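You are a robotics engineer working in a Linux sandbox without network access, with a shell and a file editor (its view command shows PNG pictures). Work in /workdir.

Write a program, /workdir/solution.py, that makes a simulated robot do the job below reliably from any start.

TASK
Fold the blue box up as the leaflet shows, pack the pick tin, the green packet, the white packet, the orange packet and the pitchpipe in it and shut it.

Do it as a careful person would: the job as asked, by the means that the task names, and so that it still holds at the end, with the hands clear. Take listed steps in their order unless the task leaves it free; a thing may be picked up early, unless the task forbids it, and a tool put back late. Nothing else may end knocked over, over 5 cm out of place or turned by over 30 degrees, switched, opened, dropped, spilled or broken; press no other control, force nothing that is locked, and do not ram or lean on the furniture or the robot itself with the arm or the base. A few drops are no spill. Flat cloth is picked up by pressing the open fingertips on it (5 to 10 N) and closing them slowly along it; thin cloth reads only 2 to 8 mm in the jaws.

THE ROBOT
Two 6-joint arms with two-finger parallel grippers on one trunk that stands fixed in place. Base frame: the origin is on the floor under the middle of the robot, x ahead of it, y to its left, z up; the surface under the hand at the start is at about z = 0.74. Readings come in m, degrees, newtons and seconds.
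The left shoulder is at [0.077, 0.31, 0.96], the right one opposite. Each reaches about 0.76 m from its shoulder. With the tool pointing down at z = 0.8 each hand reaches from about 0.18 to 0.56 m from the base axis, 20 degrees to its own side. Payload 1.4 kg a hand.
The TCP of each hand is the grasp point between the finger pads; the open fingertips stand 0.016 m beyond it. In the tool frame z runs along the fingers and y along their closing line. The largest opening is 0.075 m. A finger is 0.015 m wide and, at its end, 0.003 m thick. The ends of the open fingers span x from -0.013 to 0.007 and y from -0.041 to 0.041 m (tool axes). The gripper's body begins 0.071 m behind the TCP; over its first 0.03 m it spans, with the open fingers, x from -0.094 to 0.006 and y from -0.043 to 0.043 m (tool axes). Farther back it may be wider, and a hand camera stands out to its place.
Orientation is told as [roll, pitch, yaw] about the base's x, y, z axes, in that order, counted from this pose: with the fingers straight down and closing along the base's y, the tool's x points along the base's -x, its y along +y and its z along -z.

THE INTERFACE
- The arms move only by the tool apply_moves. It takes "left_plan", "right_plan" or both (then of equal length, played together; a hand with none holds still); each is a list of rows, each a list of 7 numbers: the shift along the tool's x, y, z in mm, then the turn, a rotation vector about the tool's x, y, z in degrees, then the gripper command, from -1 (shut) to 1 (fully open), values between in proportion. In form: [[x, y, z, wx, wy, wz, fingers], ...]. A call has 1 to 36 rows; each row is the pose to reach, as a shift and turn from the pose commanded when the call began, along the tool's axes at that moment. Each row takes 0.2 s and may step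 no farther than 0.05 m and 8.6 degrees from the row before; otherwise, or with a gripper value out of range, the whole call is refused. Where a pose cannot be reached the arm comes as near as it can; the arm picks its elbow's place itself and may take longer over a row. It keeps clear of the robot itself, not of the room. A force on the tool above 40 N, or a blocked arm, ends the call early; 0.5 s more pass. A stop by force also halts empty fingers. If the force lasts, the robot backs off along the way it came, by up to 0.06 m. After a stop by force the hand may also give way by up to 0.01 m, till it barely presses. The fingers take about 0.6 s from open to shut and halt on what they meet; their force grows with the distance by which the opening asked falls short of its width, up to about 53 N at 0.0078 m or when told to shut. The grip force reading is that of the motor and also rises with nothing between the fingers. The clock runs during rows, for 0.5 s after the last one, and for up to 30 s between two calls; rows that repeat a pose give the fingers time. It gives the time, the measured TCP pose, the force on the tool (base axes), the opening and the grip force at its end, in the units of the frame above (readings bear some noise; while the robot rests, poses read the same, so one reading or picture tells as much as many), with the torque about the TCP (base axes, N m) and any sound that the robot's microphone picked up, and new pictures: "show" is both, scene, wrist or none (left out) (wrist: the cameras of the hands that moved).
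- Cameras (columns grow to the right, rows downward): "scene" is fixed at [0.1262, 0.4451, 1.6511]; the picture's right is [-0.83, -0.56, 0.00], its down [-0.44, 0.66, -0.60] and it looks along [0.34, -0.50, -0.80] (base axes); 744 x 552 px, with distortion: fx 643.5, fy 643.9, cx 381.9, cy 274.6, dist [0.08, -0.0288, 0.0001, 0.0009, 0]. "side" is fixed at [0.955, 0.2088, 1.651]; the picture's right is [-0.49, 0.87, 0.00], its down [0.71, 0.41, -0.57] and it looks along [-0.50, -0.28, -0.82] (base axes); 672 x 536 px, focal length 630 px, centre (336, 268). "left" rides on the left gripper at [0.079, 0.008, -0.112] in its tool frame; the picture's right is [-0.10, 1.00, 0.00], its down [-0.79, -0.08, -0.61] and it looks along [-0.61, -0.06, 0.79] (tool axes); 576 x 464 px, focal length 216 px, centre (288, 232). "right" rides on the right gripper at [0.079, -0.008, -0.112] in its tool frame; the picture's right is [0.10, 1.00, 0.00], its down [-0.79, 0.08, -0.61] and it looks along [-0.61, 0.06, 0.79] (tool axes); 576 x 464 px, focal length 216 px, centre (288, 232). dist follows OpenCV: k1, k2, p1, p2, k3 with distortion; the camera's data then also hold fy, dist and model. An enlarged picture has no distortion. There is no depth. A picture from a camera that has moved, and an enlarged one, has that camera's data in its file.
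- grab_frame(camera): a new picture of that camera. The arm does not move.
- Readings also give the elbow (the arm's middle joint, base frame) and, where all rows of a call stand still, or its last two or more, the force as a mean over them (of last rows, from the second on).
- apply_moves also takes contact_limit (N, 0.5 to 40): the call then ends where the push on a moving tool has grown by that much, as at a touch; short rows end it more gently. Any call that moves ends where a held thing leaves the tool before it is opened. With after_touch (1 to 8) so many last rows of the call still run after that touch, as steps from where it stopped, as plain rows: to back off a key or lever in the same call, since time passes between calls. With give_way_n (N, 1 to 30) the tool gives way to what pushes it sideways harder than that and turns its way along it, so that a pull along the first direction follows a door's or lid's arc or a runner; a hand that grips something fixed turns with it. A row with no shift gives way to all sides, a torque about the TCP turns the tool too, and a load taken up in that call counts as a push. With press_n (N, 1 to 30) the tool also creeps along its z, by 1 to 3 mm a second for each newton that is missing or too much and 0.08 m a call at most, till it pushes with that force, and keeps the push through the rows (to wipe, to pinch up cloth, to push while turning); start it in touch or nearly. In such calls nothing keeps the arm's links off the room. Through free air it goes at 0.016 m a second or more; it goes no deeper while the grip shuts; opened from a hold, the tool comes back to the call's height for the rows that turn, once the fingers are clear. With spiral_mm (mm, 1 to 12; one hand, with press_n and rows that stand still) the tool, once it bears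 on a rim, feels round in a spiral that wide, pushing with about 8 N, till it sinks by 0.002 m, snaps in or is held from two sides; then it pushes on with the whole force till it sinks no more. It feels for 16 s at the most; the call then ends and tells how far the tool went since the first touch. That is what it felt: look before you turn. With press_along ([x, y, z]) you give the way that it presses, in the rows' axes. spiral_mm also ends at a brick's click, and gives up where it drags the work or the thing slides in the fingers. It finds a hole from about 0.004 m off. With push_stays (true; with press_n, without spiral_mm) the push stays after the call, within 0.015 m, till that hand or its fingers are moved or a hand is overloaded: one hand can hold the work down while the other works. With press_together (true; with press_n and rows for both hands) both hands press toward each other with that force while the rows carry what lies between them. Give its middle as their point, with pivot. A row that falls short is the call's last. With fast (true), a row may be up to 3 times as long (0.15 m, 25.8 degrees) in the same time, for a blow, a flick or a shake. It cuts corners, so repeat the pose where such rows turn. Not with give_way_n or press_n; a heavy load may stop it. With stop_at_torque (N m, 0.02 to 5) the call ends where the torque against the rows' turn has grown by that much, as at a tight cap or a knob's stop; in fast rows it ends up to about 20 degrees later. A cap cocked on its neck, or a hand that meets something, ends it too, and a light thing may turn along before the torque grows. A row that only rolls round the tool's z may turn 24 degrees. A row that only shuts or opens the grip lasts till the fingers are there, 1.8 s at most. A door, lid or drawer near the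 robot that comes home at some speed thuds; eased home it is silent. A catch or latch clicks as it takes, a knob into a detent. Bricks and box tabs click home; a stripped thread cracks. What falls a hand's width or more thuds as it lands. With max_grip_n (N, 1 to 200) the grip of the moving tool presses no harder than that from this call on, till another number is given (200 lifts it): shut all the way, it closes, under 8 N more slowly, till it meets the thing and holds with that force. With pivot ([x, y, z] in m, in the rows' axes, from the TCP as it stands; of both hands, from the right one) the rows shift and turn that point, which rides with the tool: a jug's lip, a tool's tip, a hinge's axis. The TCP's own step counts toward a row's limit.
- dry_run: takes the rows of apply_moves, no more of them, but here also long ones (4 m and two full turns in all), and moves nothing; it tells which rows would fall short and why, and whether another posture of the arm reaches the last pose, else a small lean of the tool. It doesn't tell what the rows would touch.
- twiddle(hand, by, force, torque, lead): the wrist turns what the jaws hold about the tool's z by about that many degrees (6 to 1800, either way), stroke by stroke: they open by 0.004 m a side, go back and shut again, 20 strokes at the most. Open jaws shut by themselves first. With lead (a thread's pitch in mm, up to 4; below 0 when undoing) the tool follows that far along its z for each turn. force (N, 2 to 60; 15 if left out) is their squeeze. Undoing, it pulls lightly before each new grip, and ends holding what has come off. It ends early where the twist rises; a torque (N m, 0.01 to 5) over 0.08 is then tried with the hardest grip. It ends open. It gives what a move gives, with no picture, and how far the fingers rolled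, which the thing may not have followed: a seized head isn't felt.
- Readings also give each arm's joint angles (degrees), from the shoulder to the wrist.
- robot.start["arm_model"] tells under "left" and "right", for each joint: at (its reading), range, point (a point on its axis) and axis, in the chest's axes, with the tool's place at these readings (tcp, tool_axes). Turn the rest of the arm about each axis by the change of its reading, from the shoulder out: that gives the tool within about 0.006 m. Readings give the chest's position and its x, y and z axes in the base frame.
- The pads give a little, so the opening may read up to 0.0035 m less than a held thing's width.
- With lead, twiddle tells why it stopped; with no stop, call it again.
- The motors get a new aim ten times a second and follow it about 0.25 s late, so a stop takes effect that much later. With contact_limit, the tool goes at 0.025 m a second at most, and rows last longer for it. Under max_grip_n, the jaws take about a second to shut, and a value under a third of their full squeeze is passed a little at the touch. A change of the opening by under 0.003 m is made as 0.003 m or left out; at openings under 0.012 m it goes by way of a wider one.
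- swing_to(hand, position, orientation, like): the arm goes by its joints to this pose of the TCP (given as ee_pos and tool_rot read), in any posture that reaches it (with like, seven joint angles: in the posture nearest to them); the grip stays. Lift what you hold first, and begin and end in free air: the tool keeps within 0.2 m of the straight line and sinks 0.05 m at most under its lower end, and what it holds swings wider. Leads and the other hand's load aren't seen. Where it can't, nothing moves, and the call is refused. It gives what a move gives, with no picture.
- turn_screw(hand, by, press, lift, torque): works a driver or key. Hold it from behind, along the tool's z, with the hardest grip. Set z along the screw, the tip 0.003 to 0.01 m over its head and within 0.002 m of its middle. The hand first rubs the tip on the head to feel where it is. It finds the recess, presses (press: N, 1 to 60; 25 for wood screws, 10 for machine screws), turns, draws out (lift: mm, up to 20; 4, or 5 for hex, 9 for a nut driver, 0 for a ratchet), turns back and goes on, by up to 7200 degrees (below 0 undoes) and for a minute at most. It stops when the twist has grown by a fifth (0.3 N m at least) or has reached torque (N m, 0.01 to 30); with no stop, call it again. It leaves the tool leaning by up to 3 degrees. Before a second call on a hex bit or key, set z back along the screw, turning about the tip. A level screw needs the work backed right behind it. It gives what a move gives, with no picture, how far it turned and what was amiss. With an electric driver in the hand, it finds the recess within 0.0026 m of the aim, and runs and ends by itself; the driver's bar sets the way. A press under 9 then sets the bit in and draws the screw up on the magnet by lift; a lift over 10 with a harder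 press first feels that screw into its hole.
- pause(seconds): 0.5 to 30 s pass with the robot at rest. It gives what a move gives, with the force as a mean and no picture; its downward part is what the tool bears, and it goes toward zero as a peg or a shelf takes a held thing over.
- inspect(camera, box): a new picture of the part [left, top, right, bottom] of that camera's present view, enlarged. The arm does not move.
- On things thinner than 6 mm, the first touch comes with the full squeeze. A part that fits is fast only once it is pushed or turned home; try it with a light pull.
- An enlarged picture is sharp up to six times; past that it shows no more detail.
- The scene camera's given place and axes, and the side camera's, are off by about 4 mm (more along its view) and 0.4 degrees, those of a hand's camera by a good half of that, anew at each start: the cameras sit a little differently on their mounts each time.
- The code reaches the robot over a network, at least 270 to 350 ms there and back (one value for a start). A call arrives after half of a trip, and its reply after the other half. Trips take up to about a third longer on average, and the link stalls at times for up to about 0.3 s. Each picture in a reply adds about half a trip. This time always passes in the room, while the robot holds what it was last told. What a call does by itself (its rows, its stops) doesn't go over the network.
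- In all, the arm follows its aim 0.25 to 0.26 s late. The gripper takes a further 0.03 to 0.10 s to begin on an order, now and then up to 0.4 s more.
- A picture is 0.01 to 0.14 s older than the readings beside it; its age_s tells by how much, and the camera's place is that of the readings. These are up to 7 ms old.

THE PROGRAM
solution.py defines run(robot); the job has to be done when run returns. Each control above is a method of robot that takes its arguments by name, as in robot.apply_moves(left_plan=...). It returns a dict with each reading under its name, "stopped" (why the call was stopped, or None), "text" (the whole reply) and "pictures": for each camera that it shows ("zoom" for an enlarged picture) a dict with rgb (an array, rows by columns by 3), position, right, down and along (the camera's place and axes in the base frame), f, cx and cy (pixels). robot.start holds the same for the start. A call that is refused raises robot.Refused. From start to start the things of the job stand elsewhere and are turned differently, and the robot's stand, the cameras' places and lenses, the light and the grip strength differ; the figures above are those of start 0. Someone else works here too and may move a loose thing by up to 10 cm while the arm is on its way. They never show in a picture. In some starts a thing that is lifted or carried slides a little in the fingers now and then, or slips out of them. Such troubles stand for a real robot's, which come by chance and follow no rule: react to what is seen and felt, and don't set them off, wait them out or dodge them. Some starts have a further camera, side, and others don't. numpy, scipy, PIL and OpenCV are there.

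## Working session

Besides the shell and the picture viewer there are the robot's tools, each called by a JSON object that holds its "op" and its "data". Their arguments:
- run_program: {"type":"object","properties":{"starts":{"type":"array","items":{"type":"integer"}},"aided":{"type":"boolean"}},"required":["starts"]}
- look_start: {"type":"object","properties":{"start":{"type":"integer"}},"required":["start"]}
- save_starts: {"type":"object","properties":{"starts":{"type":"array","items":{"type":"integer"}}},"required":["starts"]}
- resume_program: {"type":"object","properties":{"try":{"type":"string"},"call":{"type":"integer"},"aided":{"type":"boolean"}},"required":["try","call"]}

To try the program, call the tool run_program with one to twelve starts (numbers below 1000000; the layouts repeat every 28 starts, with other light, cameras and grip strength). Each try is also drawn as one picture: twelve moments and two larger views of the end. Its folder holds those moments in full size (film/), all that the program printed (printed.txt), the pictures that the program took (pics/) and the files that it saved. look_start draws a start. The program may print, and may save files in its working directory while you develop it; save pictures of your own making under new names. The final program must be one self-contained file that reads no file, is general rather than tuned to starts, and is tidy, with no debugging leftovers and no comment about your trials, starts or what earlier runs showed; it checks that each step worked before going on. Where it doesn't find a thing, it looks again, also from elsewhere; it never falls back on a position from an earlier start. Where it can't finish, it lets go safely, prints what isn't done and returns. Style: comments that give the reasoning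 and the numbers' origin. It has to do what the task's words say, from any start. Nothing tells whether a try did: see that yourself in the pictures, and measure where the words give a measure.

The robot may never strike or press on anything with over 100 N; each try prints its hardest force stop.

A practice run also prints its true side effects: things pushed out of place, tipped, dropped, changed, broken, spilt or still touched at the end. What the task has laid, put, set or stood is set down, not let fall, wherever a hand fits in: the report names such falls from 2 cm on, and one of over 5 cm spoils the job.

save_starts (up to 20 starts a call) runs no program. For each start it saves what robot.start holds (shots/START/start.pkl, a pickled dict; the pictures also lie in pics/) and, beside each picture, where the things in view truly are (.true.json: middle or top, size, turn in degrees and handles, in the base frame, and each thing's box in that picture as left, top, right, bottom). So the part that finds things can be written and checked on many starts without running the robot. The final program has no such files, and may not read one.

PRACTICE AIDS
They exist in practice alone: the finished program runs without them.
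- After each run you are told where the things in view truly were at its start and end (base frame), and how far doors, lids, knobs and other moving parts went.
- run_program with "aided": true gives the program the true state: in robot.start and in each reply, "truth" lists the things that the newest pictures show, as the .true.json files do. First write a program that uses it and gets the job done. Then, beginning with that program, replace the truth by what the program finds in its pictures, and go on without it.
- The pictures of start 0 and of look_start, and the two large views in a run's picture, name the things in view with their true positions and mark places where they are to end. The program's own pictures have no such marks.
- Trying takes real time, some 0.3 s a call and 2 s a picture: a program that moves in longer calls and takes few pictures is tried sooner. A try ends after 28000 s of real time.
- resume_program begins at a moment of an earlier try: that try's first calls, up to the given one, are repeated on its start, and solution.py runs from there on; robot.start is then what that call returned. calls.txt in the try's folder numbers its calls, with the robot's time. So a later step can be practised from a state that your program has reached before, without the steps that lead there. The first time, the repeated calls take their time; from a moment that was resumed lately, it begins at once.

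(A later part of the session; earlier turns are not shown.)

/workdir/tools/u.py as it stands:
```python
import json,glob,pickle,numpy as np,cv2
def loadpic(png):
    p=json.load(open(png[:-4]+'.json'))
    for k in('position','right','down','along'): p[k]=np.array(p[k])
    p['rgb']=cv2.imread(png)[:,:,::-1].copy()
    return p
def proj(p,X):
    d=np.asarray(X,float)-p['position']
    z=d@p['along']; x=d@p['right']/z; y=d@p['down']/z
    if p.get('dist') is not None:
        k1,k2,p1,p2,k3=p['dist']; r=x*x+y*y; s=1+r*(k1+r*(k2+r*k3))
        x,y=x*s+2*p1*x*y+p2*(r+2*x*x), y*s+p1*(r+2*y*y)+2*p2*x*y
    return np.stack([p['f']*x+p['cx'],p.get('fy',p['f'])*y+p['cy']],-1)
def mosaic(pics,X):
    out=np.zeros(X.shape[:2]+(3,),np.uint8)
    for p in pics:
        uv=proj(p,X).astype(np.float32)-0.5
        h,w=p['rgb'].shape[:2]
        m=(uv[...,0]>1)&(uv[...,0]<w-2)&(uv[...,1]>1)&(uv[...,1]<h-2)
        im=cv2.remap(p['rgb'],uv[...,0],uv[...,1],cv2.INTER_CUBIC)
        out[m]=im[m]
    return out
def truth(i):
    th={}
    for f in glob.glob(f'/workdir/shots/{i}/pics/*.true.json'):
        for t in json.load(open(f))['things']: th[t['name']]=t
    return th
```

View /workdir/v/leaf_raw.png

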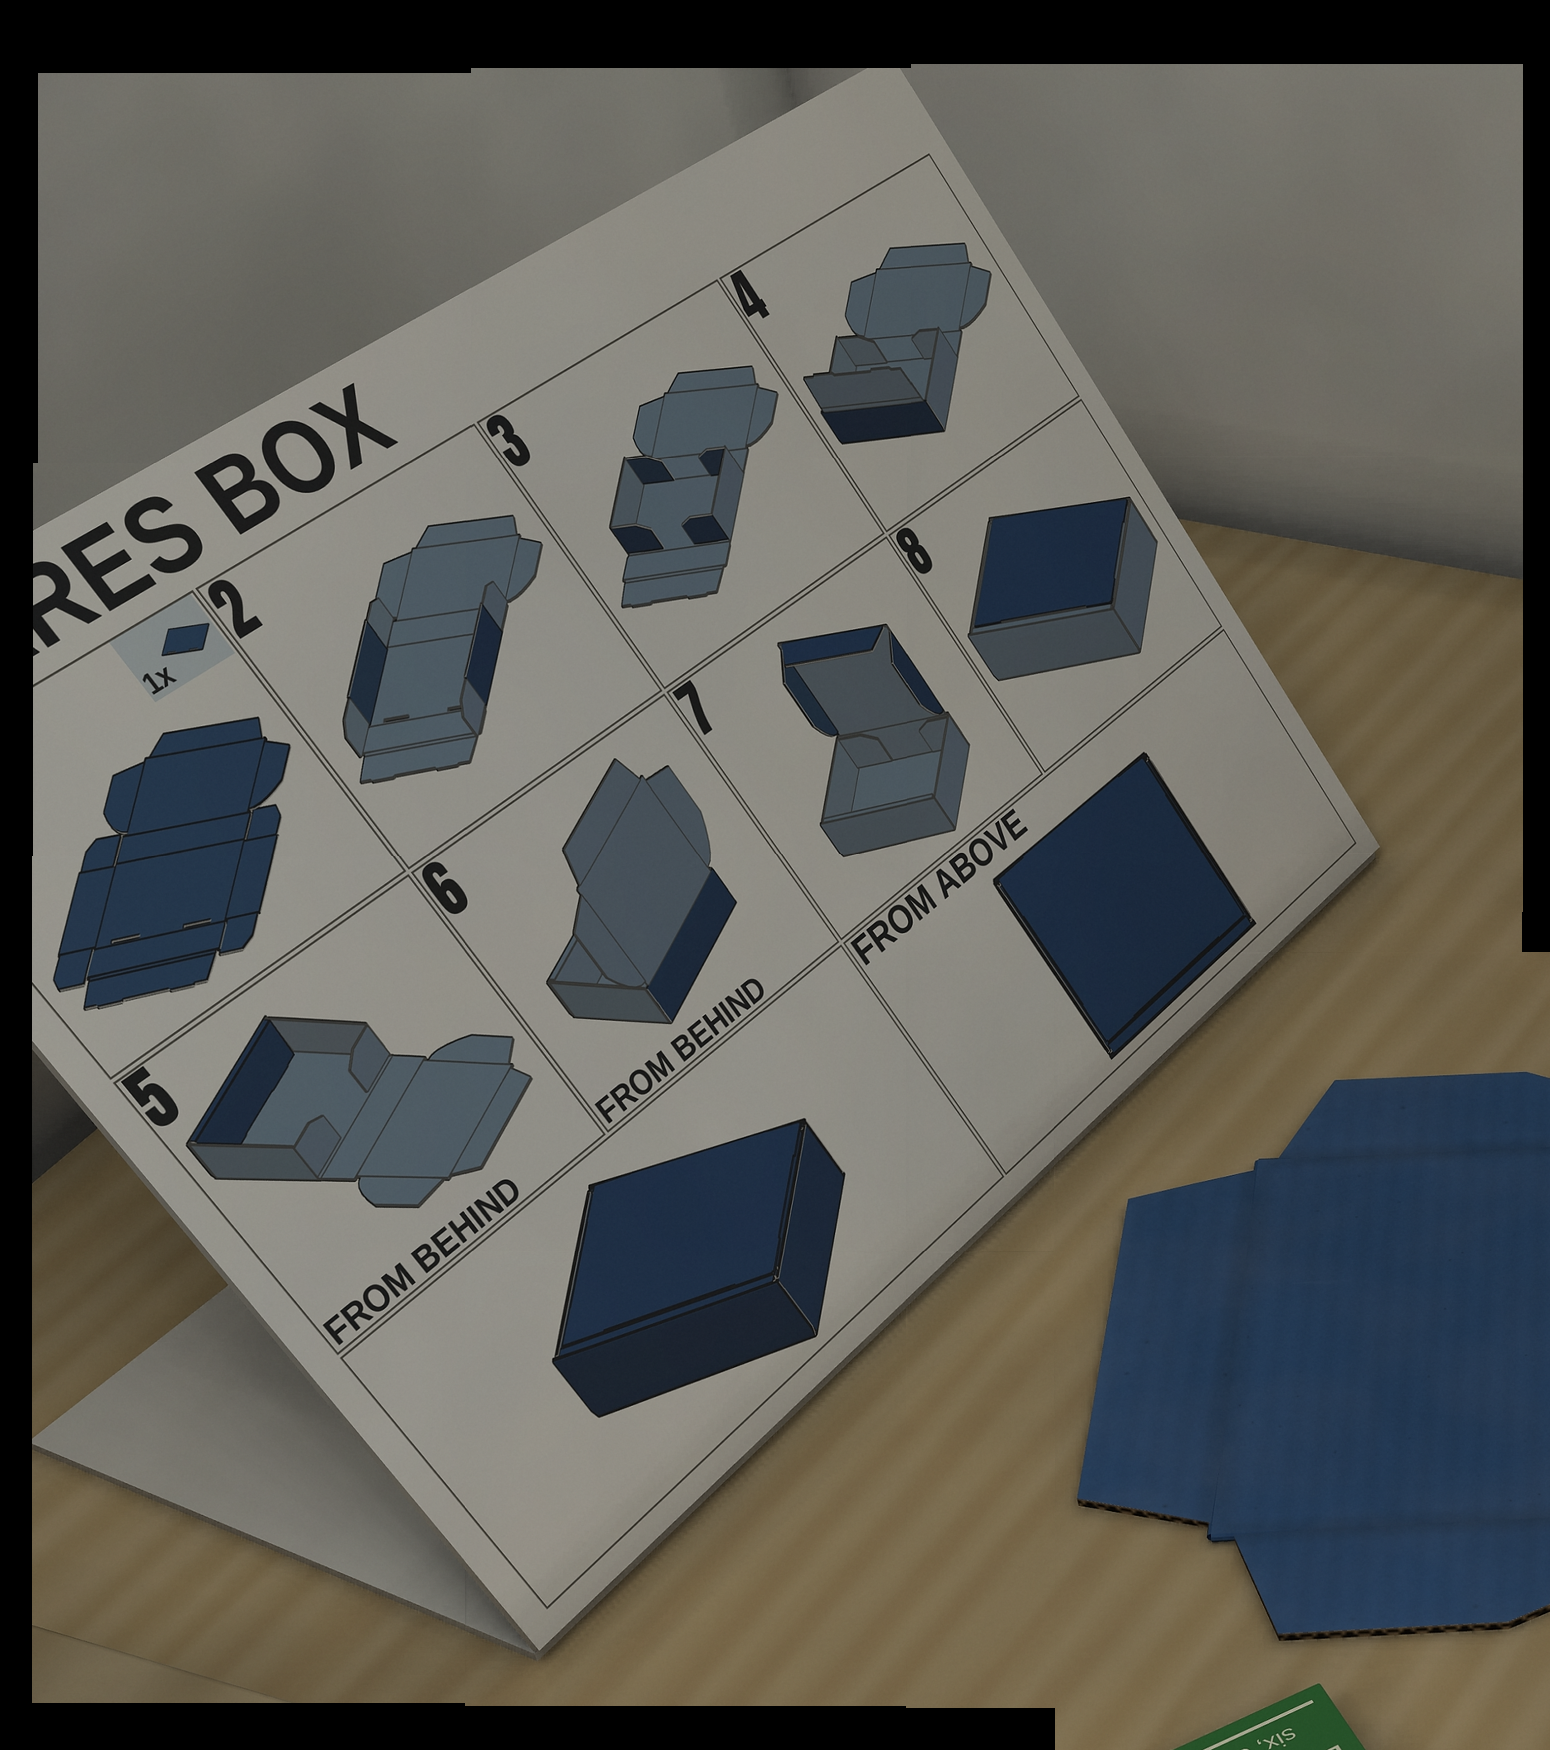

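View /workdir/v/blank.jpg

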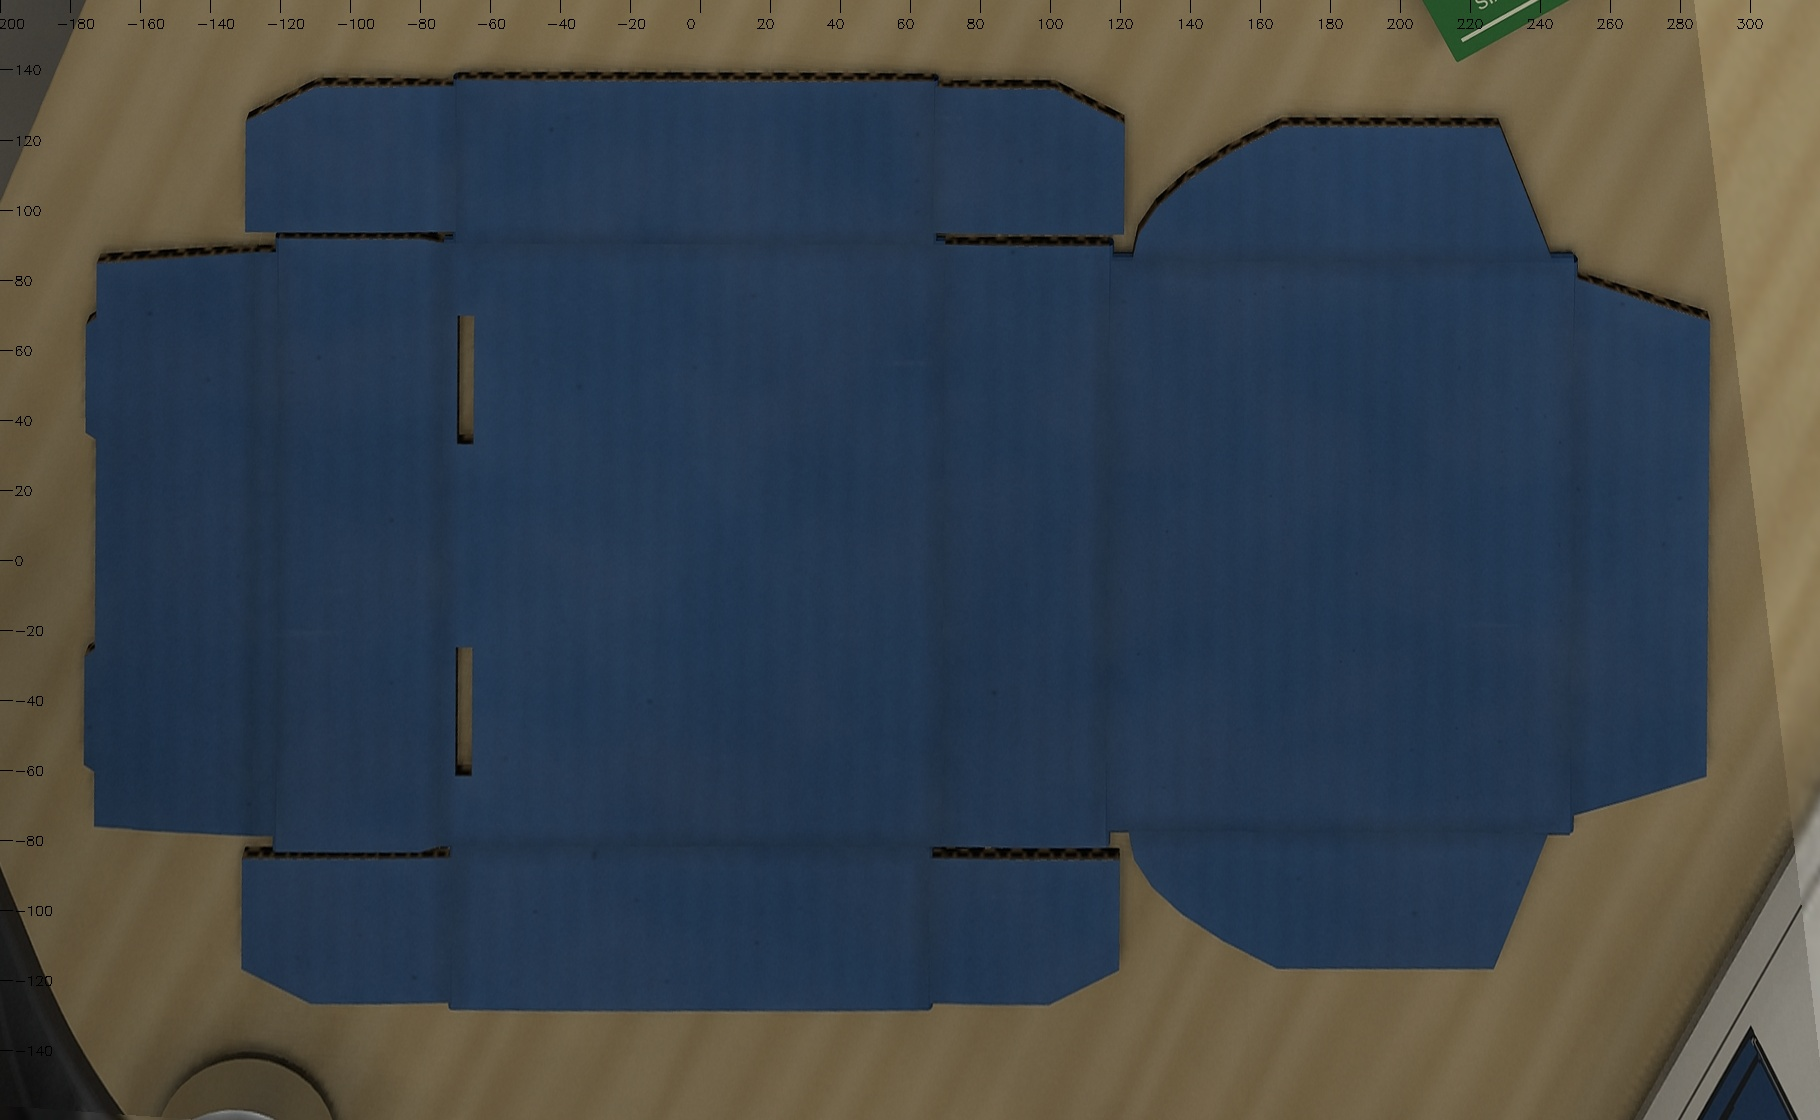

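```bash
cd /workdir; cat > solution.py <<'E'
import numpy as np, pickle, time
from scipy.spatial.transform import Rotation as Rot
R0=np.diag([-1.,1,-1])
def show(r,h='right'):
    print(r['clock'],r['stopped'],r[h+'_ee_pos'],r[h+'_tool_rot'],r[h+'_ft_force'],r[h+'_joint angles'],r[h+'_grip_width'])
def run(robot):
    r=robot.apply_moves(right_plan=[[0,0,0,0,0,0,1]],show='none'); print(r['text']); print(list(r))
    r=robot.swing_to(hand='right',position=[0.43,-0.06,0.90],orientation=[0,0,0]); print(r['text'])
    for k in range(3):
        r=robot.pause(seconds=0.5); show(r)
    for d in ([0,0,20],[0,0,-20],[20,0,0],[-20,0,0],[0,20,0],[0,-20,0],[0,2,0],[0,2,0],[0,2,0],[0,2,0],[0,2,0],[0,0,2],[0,0,2],[0,0,2],[0,0,2],[0,0,2]):
        r=robot.apply_moves(right_plan=[d+[0,0,0,1]]); print(d,end=' '); show(r)
    print(robot.dry_run(right_plan=[[0,0,20,0,0,0,1],[-400,0,0,0,0,0,1]])['text'])
    r=robot.swing_to(hand='right',position=[0.43,-0.06,0.80],orientation=[0,0,0]); show(r)
    r=robot.apply_moves(right_plan=[[0,0,0,0,0,0,1]],show='both')
    def zoom(cam,X,w):
        p=robot.start['pictures'][cam]; d=np.array(X)-p['position']; u=p['cx']+p['f']*(d@p['right'])/(d@p['along']); v=p['cy']+p['f']*(d@p['down'])/(d@p['along'])
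        robot.inspect(camera=cam,box=[int(u-w),int(v-w*.75),int(u+w),int(v+w*.75)])
    zoom('scene',[0.45,-0.06,0.84],110); zoom('side',[0.45,-0.06,0.84],110)
    r=robot.apply_moves(right_plan=[[0,0,0,0,0,0,-1]],show='wrist'); show(r)
    r=robot.apply_moves(right_plan=[[0,0,5*i,0,0,0,-1] for i in range(1,15)],contact_limit=5); print(r['text'])
    r=robot.pause(seconds=0.5); show(r)
    for k in range(6):
        r=robot.apply_moves(right_plan=[[0,0,3,0,0,0,-1]]); show(r)
    r=robot.apply_moves(right_plan=[[0,0,0,0,0,0,-1]],show='both')
    zoom('scene',[0.45,-0.06,0.79],80); zoom('side',[0.45,-0.06,0.79],80)
    r=robot.apply_moves(right_plan=[[0,0,-40,0,0,0,-1]]); show(r)
    print(r.get('truth'))
E
```

```text
(no output)
```

{"op": "run_program", "data": {"starts": [0], "aided": true}}

```text
start 0: the program ran to its end; ended at 44 s after 39 calls; force stops 0; side effects: none; picture: runs/005_start0/film.png
truly, at the start (base frame, m): blue box middle [0.43, -0.06, 0.741], turned -85.0 degrees; pick tin middle [0.619, 0.153, 0.748], turned -83.0 degrees; blue box inside top [0.432, -0.06, 0.743], turned -85.0 degrees; green packet middle [0.54, 0.152, 0.749], turned 97.0 degrees; white packet middle [0.37, 0.199, 0.748], turned 78.0 degrees; orange packet middle [0.446, -0.323, 0.75], turned 163.0 degrees; pitchpipe middle [0.589, -0.294, 0.748], turned -115.0 degrees; hand brush middle [0.405, 0.385, 0.889], turned -88.0 degrees; blue box right front ear middle [0.344, -0.178, 0.741], turned to -0.0 degrees (shut 90.0, open 0.0); blue box wall top middle [0.309, -0.071, 0.741], turned to -0.0 degrees (shut 90.0, open 0.0); blue box inner wall middle [0.282, -0.074, 0.741], turned to 0.0 degrees (shut 90.0, open 0.0); blue box front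 wall middle [0.336, -0.069, 0.741], turned to -0.0 degrees (shut 90.0, open 0.0); blue box right side middle [0.441, -0.169, 0.741], turned to 0.0 degrees (shut 90.0, open 0.0); sponge middle [0.402, 0.675, 0.866]; blue box left front ear middle [0.323, 0.041, 0.741], turned to -0.0 degrees (shut 90.0, open 0.0); blue box left side middle [0.42, 0.05, 0.741], turned to 0.0 degrees (shut 90.0, open 0.0)
truly, at the end (base frame, m): blue box middle [0.43, -0.06, 0.741], turned -85.0 degrees; pick tin middle [0.619, 0.153, 0.748], turned -83.0 degrees; blue box inside top [0.432, -0.06, 0.743], turned -85.0 degrees; green packet middle [0.54, 0.152, 0.749], turned 97.0 degrees; white packet middle [0.37, 0.199, 0.748], turned 78.0 degrees; orange packet middle [0.446, -0.323, 0.75], turned 163.0 degrees; pitchpipe middle [0.589, -0.294, 0.748], turned -115.0 degrees; blue box front wall middle [0.336, -0.069, 0.741], turned to -0.0 degrees (shut 90.0, open 0.0); blue box back wall middle [0.525, -0.051, 0.741], turned to -0.0 degrees (shut 90.0, open 0.0); blue box left side middle [0.42, 0.05, 0.741], turned to 0.0 degrees (shut 90.0, open 0.0); blue box right side middle [0.441, -0.169, 0.741], turned to 0.0 degrees (shut 90.0, open 0.0); blue box wall top middle [0.309, -0.071, 0.741], turned to -0.0 degrees (shut 90.0, open 0.0); blue box left front ear middle [0.323, 0.041, 0.741], turned to -0.0 degrees (shut 90.0, open 0.0); blue box left back ear middle [0.514, 0.059, 0.741], turned to 0.0 degrees (shut 90.0, open 0.0); blue box inner wall middle [0.282, -0.074, 0.741], turned to 0.0 degrees (shut 90.0, open 0.0); blue box right front ear middle [0.344, -0.178, 0.741], turned to -0.0 degrees (shut 90.0, open 0.0)
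truly, parts that move: blue box right front ear turns from 90 (shut) to 0 (open) degrees: -0 at the start, -0 to -0 on the way, -0 at the end; blue box wall top turns from 90 (shut) to 0 (open) degrees: -0 at the start, -0 to -0 on the way, -0 at the end; blue box inner wall turns from 90 (shut) to 0 (open) degrees: 0 at the start, 0 to 0 on the way, 0 at the end; blue box front wall turns from 90 (shut) to 0 (open) degrees: -0 at the start, -0 to -0 on the way, -0 at the end; blue box right side turns from 90 (shut) to 0 (open) degrees: 0 at the start, 0 to 0 on the way, 0 at the end; blue box left front ear turns from 90 (shut) to 0 (open) degrees: -0 at the start, -0 to -0 on the way, -0 at the end; blue box left side turns from 90 (shut) to 0 (open) degrees: 0 at the start, 0 to 0 on the way, 0 at the end; blue box back wall turns from 90 (shut) to 0 (open) degrees: -0 at the start, -0 to -0 on the way, -0 at the end
: 0, 'foot_top_z': [0.74, 0.757]}, {'name': 'blue box inside', 'top': [0.432, -0.06, 0.743], 'size': [0.146, 0.106], 'yaw': -85.0}, {'name': 'green packet', 'centre': [0.54, 0.152, 0.749], 'size': [0.056, 0.036, 0.018], 'yaw': 97.0, 'tilt': 0, 'foot_top_z': [0.74, 0.758]}, {'name': 'white packet', 'centre': [0.37, 0.199, 0.748], 'size': [0.062, 0.026, 0.017], 'yaw': 78.0, 'tilt': 0, 'foot_top_z': [0.74, 0.757]}, {'name': 'orange packet', 'centre': [0.446, -0.323, 0.75], 'size': [0.048, 0.038, 0.02], 'yaw': 163.0, 'tilt': 0, 'foot_top_z': [0.74, 0.76]}, {'name': 'pitchpipe', 'centre': [0.589, -0.294, 0.748], 'size': [0.052, 0.052, 0.017], 'yaw': -115.0, 'tilt': 0, 'foot_top_z': [0.74, 0.757]}, {'name': 'blue box front wall', 'centre': [0.336, -0.069, 0.741], 'moves': 'turns', 'axis': [-0.09, 1.0, 0.0], 'pivot': [0.359, -0.066, 0.741], 'now': -0.0, 'shut_open':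 [90.0, 0.0]}, {'name': 'blue box back wall', 'centre': [0.525, -0.051, 0.741], 'moves': 'turns', 'axis': [0.09, -1.0, 0.0], 'pivot': [0.502, -0.053, 0.741], 'now': -0.0, 'shut_open': [90.0, 0.0]}, {'name': 'blue box left side', 'centre': [0.42, 0.05, 0.741], 'moves': 'turns', 'axis': [1.0, 0.09, 0.0], 'pivot': [0.422, 0.026, 0.741], 'now': 0.0, 'shut_open': [90.0, 0.0]}, {'name': 'blue box right side', 'centre': [0.441, -0.169, 0.741], 'moves': 'turns', 'axis': [-1.0, -0.09, 0.0], 'pivot': [0.438, -0.146, 0.741], 'now': 0.0, 'shut_open': [90.0, 0.0]}, {'name': 'blue box wall top', 'centre': [0.309, -0.071, 0.741], 'moves': 'turns', 'axis': [-0.09, 1.0, 0.0], 'pivot': [0.312, -0.071, 0.741], 'now': -0.0, 'shut_open': [90.0, 0.0]}, {'name': 'blue box left front ear', 'centre': [0.323, 0.041, 0.741], 'handles': [[0.301, 0.029, 0.741]], 'moves': 'turns', 'axis': [-0.09, 1.0, 0.0], 'pivot': [0.352, 0.044, 0.741], 'now': -0.0, 'shut_open': [90.0, 0.0]}, {'name': 'blue box left back ear', 'centre': [0.514, 0.059, 0.741], 'handles': [[0.535, 0.051, 0.741]], 'moves': 'turns', 'axis': [0.09, -1.0, 0.0], 'pivot': [0.488, 0.057, 0.741], 'now': 0.0, 'shut_open': [90.0, 0.0]}, {'name': 'blue box inner wall', 'centre': [0.282, -0.074, 0.741], 'handles': [[0.267, -0.075, 0.741]], 'moves': 'turns', 'axis': [-0.09, 1.0, 0.0], 'pivot': [0.306, -0.071, 0.741], 'now': 0.0, 'shut_open': [90.0, 0.0]}, {'name': 'blue box right front ear', 'centre': [0.344, -0.178, 0.741], 'handles': [[0.321, -0.176, 0.741]], 'moves': 'turns', 'axis': [-0.09, 1.0, 0.0], 'pivot': [0.373, -0.176, 0.741], 'now': -0.0, 'shut_open': [90.0, 0.0]}]
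```

```bash
cd /workdir; d=$(ls -d runs/*|tail -1); cut -c1-400 $d/printed.txt | grep -v '^left_\|^chest'; ls $d/pics
```

```text
clock: 1.0
right_ee_pos: [0.3061, -0.1354, 0.9896]
right_tool_rot: [-0.2, -0.3, 0.3]
right_ft_force: [-0.4, 0.4, 0.1]
right_mean force: [-0.42, -0.27, -0.04]
right_torque: [0.01, 0.0, 0.02]
right_grip_width: 0.0751
right_gripper_force: 0.1
right_joint angles: [29.7, 13.4, 0.0, 87.3, 79.1, 90.3, 29.4]
right_elbow: [0.1301, -0.2601, 1.2168]
right joints allow a turn about the tool's z of: [90.0, -150.0]
['stopped', 'text', 'clock', 'left_ee_pos', 'left_tool_rot', 'left_ft_force', 'left_mean force', 'left_torque', 'left_grip_width', 'left_gripper_force', 'left_joint angles', 'left_elbow', 'right_ee_pos', 'right_tool_rot', 'right_ft_force', 'right_mean force', 'right_torque', 'right_grip_width', 'right_gripper_force', 'right_joint angles', 'right_elbow', "right joints allow a turn about the tool's 
clock: 2.4
right_ee_pos: [0.4295, -0.0606, 0.9011]
right_tool_rot: [0.0, 0.1, 0.2]
right_ft_force: [-7.3, -4.7, -0.9]
right_torque: [-0.03, -0.01, -0.03]
right_grip_width: 0.0751
right_gripper_force: 0.1
right_joint angles: [30.0, 51.4, 0.0, 48.5, 80.1, 89.9, 29.9]
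right_elbow: [0.2559, -0.1871, 1.1251]
3.9 None [0.4297, -0.0607, 0.901] [0.0, 0.0, 0.2] [-4.1, -2.0, -0.2] [30.0, 51.4, 0.0, 48.5, 80.1, 90.0, 29.9] 0.0751
5.3 None [0.4297, -0.0606, 0.901] [0.0, 0.0, 0.2] [-4.7, -1.8, -1.0] [30.0, 51.4, 0.0, 48.5, 80.1, 90.0, 29.9] 0.0751
6.6 None [0.4298, -0.0606, 0.901] [0.0, 0.0, 0.2] [-3.9, -2.7, -0.7] [30.0, 51.4, 0.0, 48.5, 80.1, 90.0, 29.9] 0.0751
[0, 0, 20] 7.7 None [0.4293, -0.0607, 0.8793] [0.0, 0.1, 0.2] [6.1, 4.0, 0.7] [30.1, 51.1, 0.0, 54.0, 74.9, 90.0, 29.9] 0.0751
[0, 0, -20] 8.8 None [0.43, -0.0609, 0.8988] [0.1, 0.0, 0.1] [-4.2, -2.1, -1.5] [30.0, 51.4, 0.0, 49.1, 79.4, 90.0, 29.9] 0.0751
[20, 0, 0] 10.0 None [0.4112, -0.0607, 0.8974] [-0.1, 0.2, 0.1] [4.7, 3.8, 1.0] [31.2, 46.2, 0.0, 58.7, 75.3, 89.9, 31.1] 0.0751
[-20, 0, 0] 11.1 None [0.4299, -0.0596, 0.9012] [0.1, -0.1, -0.3] [-7.0, -3.5, -0.3] [30.1, 51.4, 0.0, 48.5, 79.9, 89.9, 30.4] 0.0751
[0, 20, 0] 12.2 None [0.43, -0.0405, 0.9016] [0.2, -0.1, 0.1] [-6.5, -5.2, -1.8] [32.1, 55.5, 0.0, 40.8, 83.5, 89.9, 31.9] 0.0751
[0, -20, 0] 13.4 None [0.429, -0.0585, 0.899] [-0.1, 0.1, -0.3] [7.3, 4.0, 0.5] [30.3, 51.7, 0.0, 48.6, 79.9, 90.0, 30.6] 0.0751
[0, 2, 0] 14.5 None [0.429, -0.0574, 0.8998] [0.0, 0.0, -0.2] [-1.9, -0.6, -1.1] [30.4, 51.8, 0.0, 48.2, 80.1, 90.0, 30.6] 0.0751
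[0, 2, 0] 15.6 None [0.4306, -0.0557, 0.9011] [0.2, -0.3, -0.1] [-0.3, -1.6, 0.3] [30.5, 52.1, 0.0, 47.3, 80.3, 90.0, 30.7] 0.0751
[0, 2, 0] 16.6 None [0.4301, -0.0541, 0.9005] [0.2, -0.3, 0.0] [-5.5, -2.9, -1.2] [30.7, 52.3, 0.0, 47.0, 80.4, 90.0, 30.7] 0.0751
[0, 2, 0] 17.7 None [0.4299, -0.0519, 0.9008] [0.2, -0.2, 0.1] [-7.1, -5.5, -1.8] [30.9, 52.7, 0.0, 46.2, 80.8, 90.0, 30.8] 0.0751
[0, 2, 0] 18.8 None [0.4306, -0.0504, 0.901] [0.2, -0.3, 0.1] [-6.3, -3.6, -1.0] [31.1, 53.2, 0.0, 45.2, 81.3, 90.0, 30.9] 0.0751
[0, 0, 2] 19.9 None [0.4304, -0.0501, 0.9] [0.2, -0.2, 0.2] [-0.4, -0.5, 1.0] [31.1, 53.4, 0.0, 45.2, 81.2, 90.0, 30.9] 0.0751
[0, 0, 2] 21.0 None [0.4302, -0.0501, 0.898] [0.1, -0.1, 0.2] [1.5, 1.3, 1.0] [31.1, 53.3, 0.0, 45.7, 80.8, 90.0, 30.9] 0.0751
[0, 0, 2] 22.2 None [0.4298, -0.0508, 0.8952] [0.0, 0.1, 0.1] [2.7, 2.6, 0.9] [31.1, 53.3, 0.0, 46.5, 80.3, 90.0, 30.9] 0.0751
[0, 0, 2] 23.3 None [0.4292, -0.0504, 0.8924] [0.0, 0.1, 0.1] [5.0, 2.9, 1.3] [31.1, 53.2, 0.0, 47.2, 79.7, 90.0, 31.0] 0.0751
[0, 0, 2] 24.3 None [0.4291, -0.0508, 0.8898] [-0.1, 0.1, 0.1] [7.7, 3.8, 0.4] [31.1, 53.1, 0.0, 48.0, 79.0, 90.0, 31.0] 0.0751
right hand would fall short: row 2 (row 2: joint 4 at its end (1 is at the shoulder); short by 0.367 m and 0.0 degrees; no clear posture reaches the last pose from here)
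26.0 None [0.4307, -0.0592, 0.8022] [0.2, -0.3, -0.3] [1.5, 1.3, 1.0] [30.1, 54.7, 0.0, 65.1, 59.9, 90.0, 30.4] 0.0751
30.1 None [0.4303, -0.0592, 0.801] [0.2, -0.2, -0.1] [-4.8, -0.6, 0.3] [30.1, 54.8, 0.0, 65.2, 59.7, 90.0, 30.3] 0.0
clock: 31.8
right_ee_pos: [0.429, -0.0599, 0.7941]
right_tool_rot: [0.0, 0.1, -0.1]
right_ft_force: [0.6, 0.4, -1.6]
right_torque: [0.0, -0.01, -0.01]
right_grip_width: 0.0
right_gripper_force: 40.4
right_joint angles: [30.2, 55.5, 0.0, 65.6, 59.0, 90.0, 30.3]
right_elbow: [0.265, -0.1811, 1.11]
right joints allow a turn about the tool's z of: [90.0, -150.0]
stopped in row 3 (right hand): the force on the tool changed by as much as was asked; the commanded pose now lies on the row's line, as far along as the tool got
33.2 None [0.4291, -0.0599, 0.7942] [0.0, 0.1, -0.1] [-0.3, 0.7, -1.3] [30.2, 55.5, 0.0, 65.6, 59.0, 90.0, 30.3] 0.0
34.2 None [0.43, -0.0595, 0.7937] [0.0, 0.0, -0.2] [-2.1, -0.4, 0.2] [30.2, 55.6, 0.0, 65.6, 58.8, 90.0, 30.3] 0.0
35.3 None [0.4296, -0.059, 0.791] [0.1, -0.1, -0.1] [2.1, 0.8, 1.6] [30.2, 55.7, 0.0, 65.9, 58.3, 90.0, 30.3] 0.0
36.4 None [0.4298, -0.059, 0.7892] [0.1, -0.1, -0.1] [-2.2, -1.6, 2.1] [30.2, 55.9, 0.0, 66.0, 58.0, 90.0, 30.3] 0.0
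37.5 None [0.429, -0.0595, 0.7858] [0.1, -0.1, -0.1] [0.2, -0.5, 1.4] [30.2, 55.9, 0.0, 66.8, 57.2, 90.0, 30.3] 0.0
38.5 None [0.4292, -0.0599, 0.7833] [0.1, -0.2, -0.2] [-0.7, 0.2, 2.4] [30.1, 56.1, 0.0, 67.0, 56.7, 90.0, 30.3] 0.0
39.7 None [0.4291, -0.0593, 0.7795] [0.1, -0.2, -0.1] [0.3, 0.1, 0.1] [30.2, 56.4, 0.0, 67.2, 56.2, 90.0, 30.3] 0.0
43.3 None [0.4277, -0.0602, 0.8161] [-0.1, 0.2, 0.0] [1.7, 0.8, -2.4] [30.2, 53.6, 0.0, 64.0, 62.6, 90.0, 30.3] 0.0
[{'name': 'blue box', 'centre': [0.43, -0.06, 0.741], 'size': [0.173, 0.143, 0.003], 'yaw': -85.0, 'tilt': 0, 'foot_top_z': [0.74, 0.743]}, {'name': 'pick tin', 'centre': [0.619, 0.153, 0.748], 'size': [0.058, 0.042, 0.017], 'yaw': -83.0, 'tilt': 0, 'foot_top_z': [0.74, 0.757]}, {'name': 'blue box inside', 'top': [0.432, -0.06, 0.743], 'size': [0.146, 0.106], 'yaw': -85.0}, {'name': 'green packet'
000_left.json
000_left.png
000_right.json
000_right.png
000_scene.json
000_scene.png
000_side.json
000_side.png
028_right.json
028_right.png
028_scene.json
028_scene.png
029_zoom.json
029_zoom.png
030_zoom.json
030_zoom.png
031_right.json
031_right.png
042_right.json
042_right.png
042_scene.json
042_scene.png
043_zoom.json
043_zoom.png
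044_zoom.json
044_zoom.png
```

```bash
cd /workdir; cat >> tools/u.py <<'E'
def sheet(files,out,cols=2,w=None):
    ims=[cv2.imread(f) if isinstance(f,str) else f for f in files]
    w=w or max(i.shape[1] for i in ims)
    ims=[cv2.resize(i,(w,int(i.shape[0]*w/i.shape[1])),interpolation=cv2.INTER_AREA) for i in ims]
    h=max(i.shape[0] for i in ims)
    ims=[np.pad(i,((0,h-i.shape[0]),(0,0),(0,0))) for i in ims]
    while len(ims)%cols: ims.append(ims[0]*0)
    cv2.imwrite(out,np.vstack([np.hstack(ims[k:k+cols]) for k in range(0,len(ims),cols)]))
E
python3 - <<'E'
import sys; sys.path.insert(0,'tools')
from u import *
d='runs/005_start0/pics/'
sheet([d+x for x in('029_zoom.png','030_zoom.png','028_right.png','043_zoom.png','044_zoom.png','042_right.png')],'v/a.jpg',3,620)
E
```

```text
(no output)
```

View /workdir/v/a.jpg

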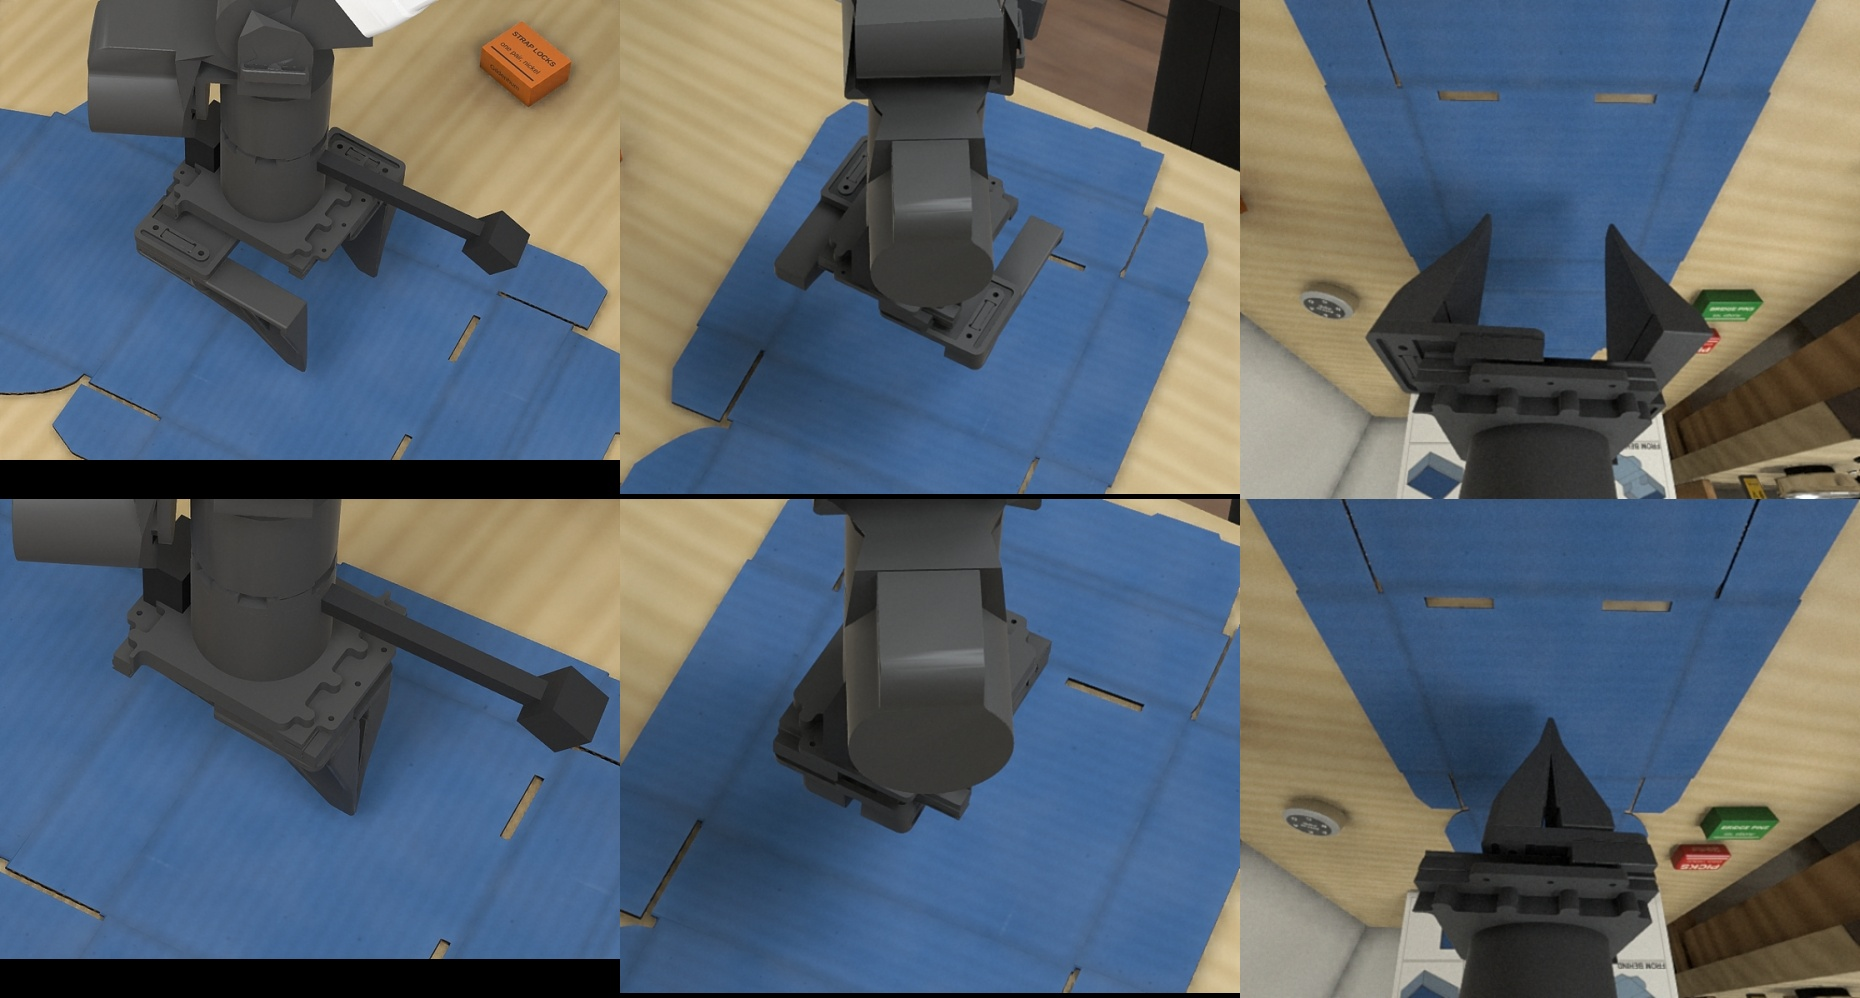

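```bash
cd /workdir; mkdir -p src exp; cat > src/10_geom.py <<'E'
import itertools
import math

import cv2
import numpy as np
from scipy.optimize import least_squares
from scipy.spatial.transform import Rotation

MM = 1e-3
HANDS = ('left', 'right')
TOOL_DOWN = np.diag([-1.0, 1.0, -1.0])  # the tool's axes at roll = pitch = yaw = 0


# --------------------------------------------------------------------------- geometry

def rot(axis, degrees):
    """Rotation matrix about a unit axis (Rodrigues)."""
    x, y, z = axis
    k = np.array([[0, -z, y], [z, 0, -x], [-y, x, 0]], float)
    a = math.radians(degrees)
    return np.eye(3) + math.sin(a) * k + (1 - math.cos(a)) * (k @ k)


def rot_z(degrees):
    return rot((0, 0, 1), degrees)


def rot_vec(degrees):
    return cv2.Rodrigues(np.radians(np.asarray(degrees, float)))[0]


def vec_rot(matrix):
    return Rotation.from_matrix(matrix).as_rotvec(degrees=True)


def pose(position=(0, 0, 0), axes=np.eye(3)):
    t = np.eye(4)
    t[:3, :3], t[:3, 3] = axes, position
    return t


def inverse(t):
    return pose(-t[:3, :3].T @ t[:3, 3], t[:3, :3].T)


def apply(t, points):
    return np.asarray(points, float) @ t[:3, :3].T + t[:3, 3]


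def turn_about(point, axis, degrees):
    r = rot(axis, degrees)
    return pose(point - r @ point, r)


def unit(v):
    v = np.asarray(v, float)
    return v / np.linalg.norm(v, axis=-1, keepdims=True)


def wrap(degrees, period=360):
    return (degrees + period / 2) % period - period / 2


def blend(a, b, s):
    """The pose a share s of the way from a to b."""
    turn = vec_rot(a[:3, :3].T @ b[:3, :3])
    return pose(a[:3, 3] + s * (b[:3, 3] - a[:3, 3]), a[:3, :3] @ rot_vec(s * turn))


def gap(a, b):
    """Distance (m) and turn (degrees) between two poses."""
    return np.linalg.norm(a[:3, 3] - b[:3, 3]), np.linalg.norm(vec_rot(a[:3, :3].T @ b[:3, :3]))


def read_pose(reply, hand):
    axes = Rotation.from_euler('xyz', reply[hand + '_tool_rot'], degrees=True).as_matrix()
    return pose(reply[hand + '_ee_pos'], axes @ TOOL_DOWN)


class Chain:
    """One arm's kinematics, from robot.start['arm_model'] (its third joint is a dummy)."""
    USED = [0, 1, 3, 4, 5, 6]

    def __init__(self, start, hand):
        model = start['arm_model'][hand]
        chest = pose(start['chest position'], np.array(start['chest axes']).T)
        self.at = np.array(model['at'])[self.USED]
        self.low, self.high = np.array(model['range'])[self.USED].T
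        self.points = apply(chest, np.array(model['point'])[self.USED])
        self.axes = unit(np.array(model['axis'])[self.USED] @ chest[:3, :3].T)
        axes = Rotation.from_matrix(np.array(model['tool_axes']).T).as_matrix()
        self.tool = chest @ pose(model['tcp'], axes)

    def forward(self, q):
        """The tool's pose, and a point and the direction of each joint's axis."""
        t, points, axes = np.eye(4), [], []
        for point, axis, angle in zip(self.points, self.axes, q - self.at):
            points.append(apply(t, point))
            axes.append(t[:3, :3] @ axis)
            t = t @ turn_about(point, axis, angle)
        return t @ self.tool, np.array(points), np.array(axes)

    def solve(self, goal, q, margin=2.0):
        """Joint angles for a pose by damped least squares, and whether they reach it."""
        q = np.array(q, float)
        for _ in range(40):
            t, points, axes = self.forward(q)
            turn = np.radians(vec_rot(goal[:3, :3] @ t[:3, :3].T))
            error = np.r_[goal[:3, 3] - t[:3, 3], 0.2 * turn]
            if np.linalg.norm(error) < 1e-4:
                return q, True
            jac = np.vstack([np.cross(axes, t[:3, 3] - points).T, 0.2 * axes.T])
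            step = np.degrees(np.linalg.solve(jac.T @ jac + 1e-5 * np.eye(6), jac.T @ error))
            step *= min(1.0, 25 / np.abs(step).max())
            q = np.clip(q + step, self.low + margin, self.high - margin)
        return q, False
E
cat > exp/rig0.py <<'E'

class Rig:
    def __init__(self, robot):
        self.robot = robot; self.last = robot.start
        self.cmd = {h: read_pose(robot.start, h) for h in HANDS}
        self.grip = {h: 1.0 if robot.start[h+'_grip_width']>0.07 else robot.start[h+'_grip_width']/0.0375-1 for h in HANDS}
        self.n=0
    def swing(self, hand, T):
        e = Rotation.from_matrix(T[:3,:3] @ TOOL_DOWN).as_euler('xyz', degrees=True)
        self.last = self.robot.swing_to(hand=hand, position=T[:3,3].tolist(), orientation=e.tolist()); self.n+=1
        self.cmd[hand] = T.copy()
    def move(self, step=0.03, turn=8.0, grip=None, hold=0, **kw):
        ways = {h: kw.pop(h) for h in HANDS if h in kw}
        ways = {h: ([w] if isinstance(w,np.ndarray) else w) for h,w in ways.items()}
        if grip: self.grip.update(grip)
        for h in (grip or {}): ways.setdefault(h,[self.cmd[h]]*max([len(w) for w in ways.values()]+[1]))
        rows = {h: [] for h in ways}; at = dict(self.cmd)
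        for k in range(len(next(iter(ways.values())))):
            n = max(max(math.ceil(gap(at[h],w[k])[0]/step-1e-6), math.ceil(gap(at[h],w[k])[1]/turn-1e-6),1) for h,w in ways.items())
            for h,w in ways.items():
                rows[h] += [blend(at[h],w[k],(i+1)/n) for i in range(n)]; at[h]=w[k]
        for h in rows: rows[h]+= [rows[h][-1]]*hold
        N=len(next(iter(rows.values()))); show=kw.pop('show','none')
        for k in range(0,N,36):
            plan={}
            for h in rows:
                inv=inverse(self.cmd[h])
                plan[h+'_plan']=[[*((inv@T)[:3,3]*1000).tolist(),*vec_rot((inv@T)[:3,:3]).tolist(),self.grip[h]] for T in rows[h][k:k+36]]
            r=self.last=self.robot.apply_moves(**plan,show=show if k+36>=N else 'none',**kw); self.n+=1
            for h in rows: self.cmd[h]=rows[h][k:k+36][-1]
            if r['stopped'] or 'short' in r['text']:
                print('STOP',r['text'].split('\n')[-1])
                for h in rows: self.cmd[h]=read_pose(r,h)
                break
        return r
def tool(p,roll=0,pitch=0,yaw=0):
    return pose(p,Rotation.from_euler('xyz',[roll,pitch,yaw],degrees=True).as_matrix()@TOOL_DOWN)
def state(r,h):
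    return f"{r['clock']} {h} {r[h+'_ee_pos']} {r[h+'_tool_rot']} F{r[h+'_ft_force']} q{r[h+'_joint angles']} w{r[h+'_grip_width']}"
def zoom(robot,cam,X,w,p=None):
    p=p or robot.start['pictures'][cam]; d=np.array(X)-p['position']; u=p['cx']+p['f']*(d@p['right'])/(d@p['along']); v=p['cy']+p['f']*(d@p['down'])/(d@p['along'])
    w=w*p['f']/(d@p['along']); H,W=p['rgb'].shape[:2]
    return robot.inspect(camera=cam,box=[max(0,int(u-w)),max(0,int(v-w*.75)),min(W,int(u+w)),min(H,int(v+w*.75))])
E
cat > exp/e1.py <<'E'
import pickle
def run(robot):
    g=Rig(robot); data=[]
    ch={h:Chain(robot.start,h) for h in HANDS}
    rng=np.random.default_rng(0)
    bx=[t for t in robot.start['truth'] if t['name']=='blue box'][0]
    for h,s in (('right',-1),('left',1)):
        g.swing(h,tool([0.33,0.2*s,0.93]))
        g.move(grip={h:-1})
    for h,s in (('right',-1),('left',1)):
        n=0
        while n<16:
            T=tool([rng.uniform(.35,.55),s*rng.uniform(0.0,.14)-0.03,rng.uniform(.78,.87)],-s*rng.uniform(0,35),rng.uniform(-30,10),rng.uniform(-60,60)-s*20)
            q,ok=ch[h].solve(T,np.array(g.last[h+'_joint angles'])[Chain.USED],5)
            if not ok: continue
            r=g.move(**{h:T},show='wrist'); n+=1
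            data.append((h,r)); 
        g.move(**{h:tool([0.33,0.2*s,0.93])})
    pickle.dump((robot.start,data),open('calib.pkl','wb'))
E
cat > b.sh <<'E'
#!/bin/bash
cd /workdir; cat "$@" > solution.py; python3 -m py_compile solution.py
E
chmod +x b.sh; ./b.sh src/10_geom.py exp/rig0.py exp/e1.py
```

```text
(no output)
```

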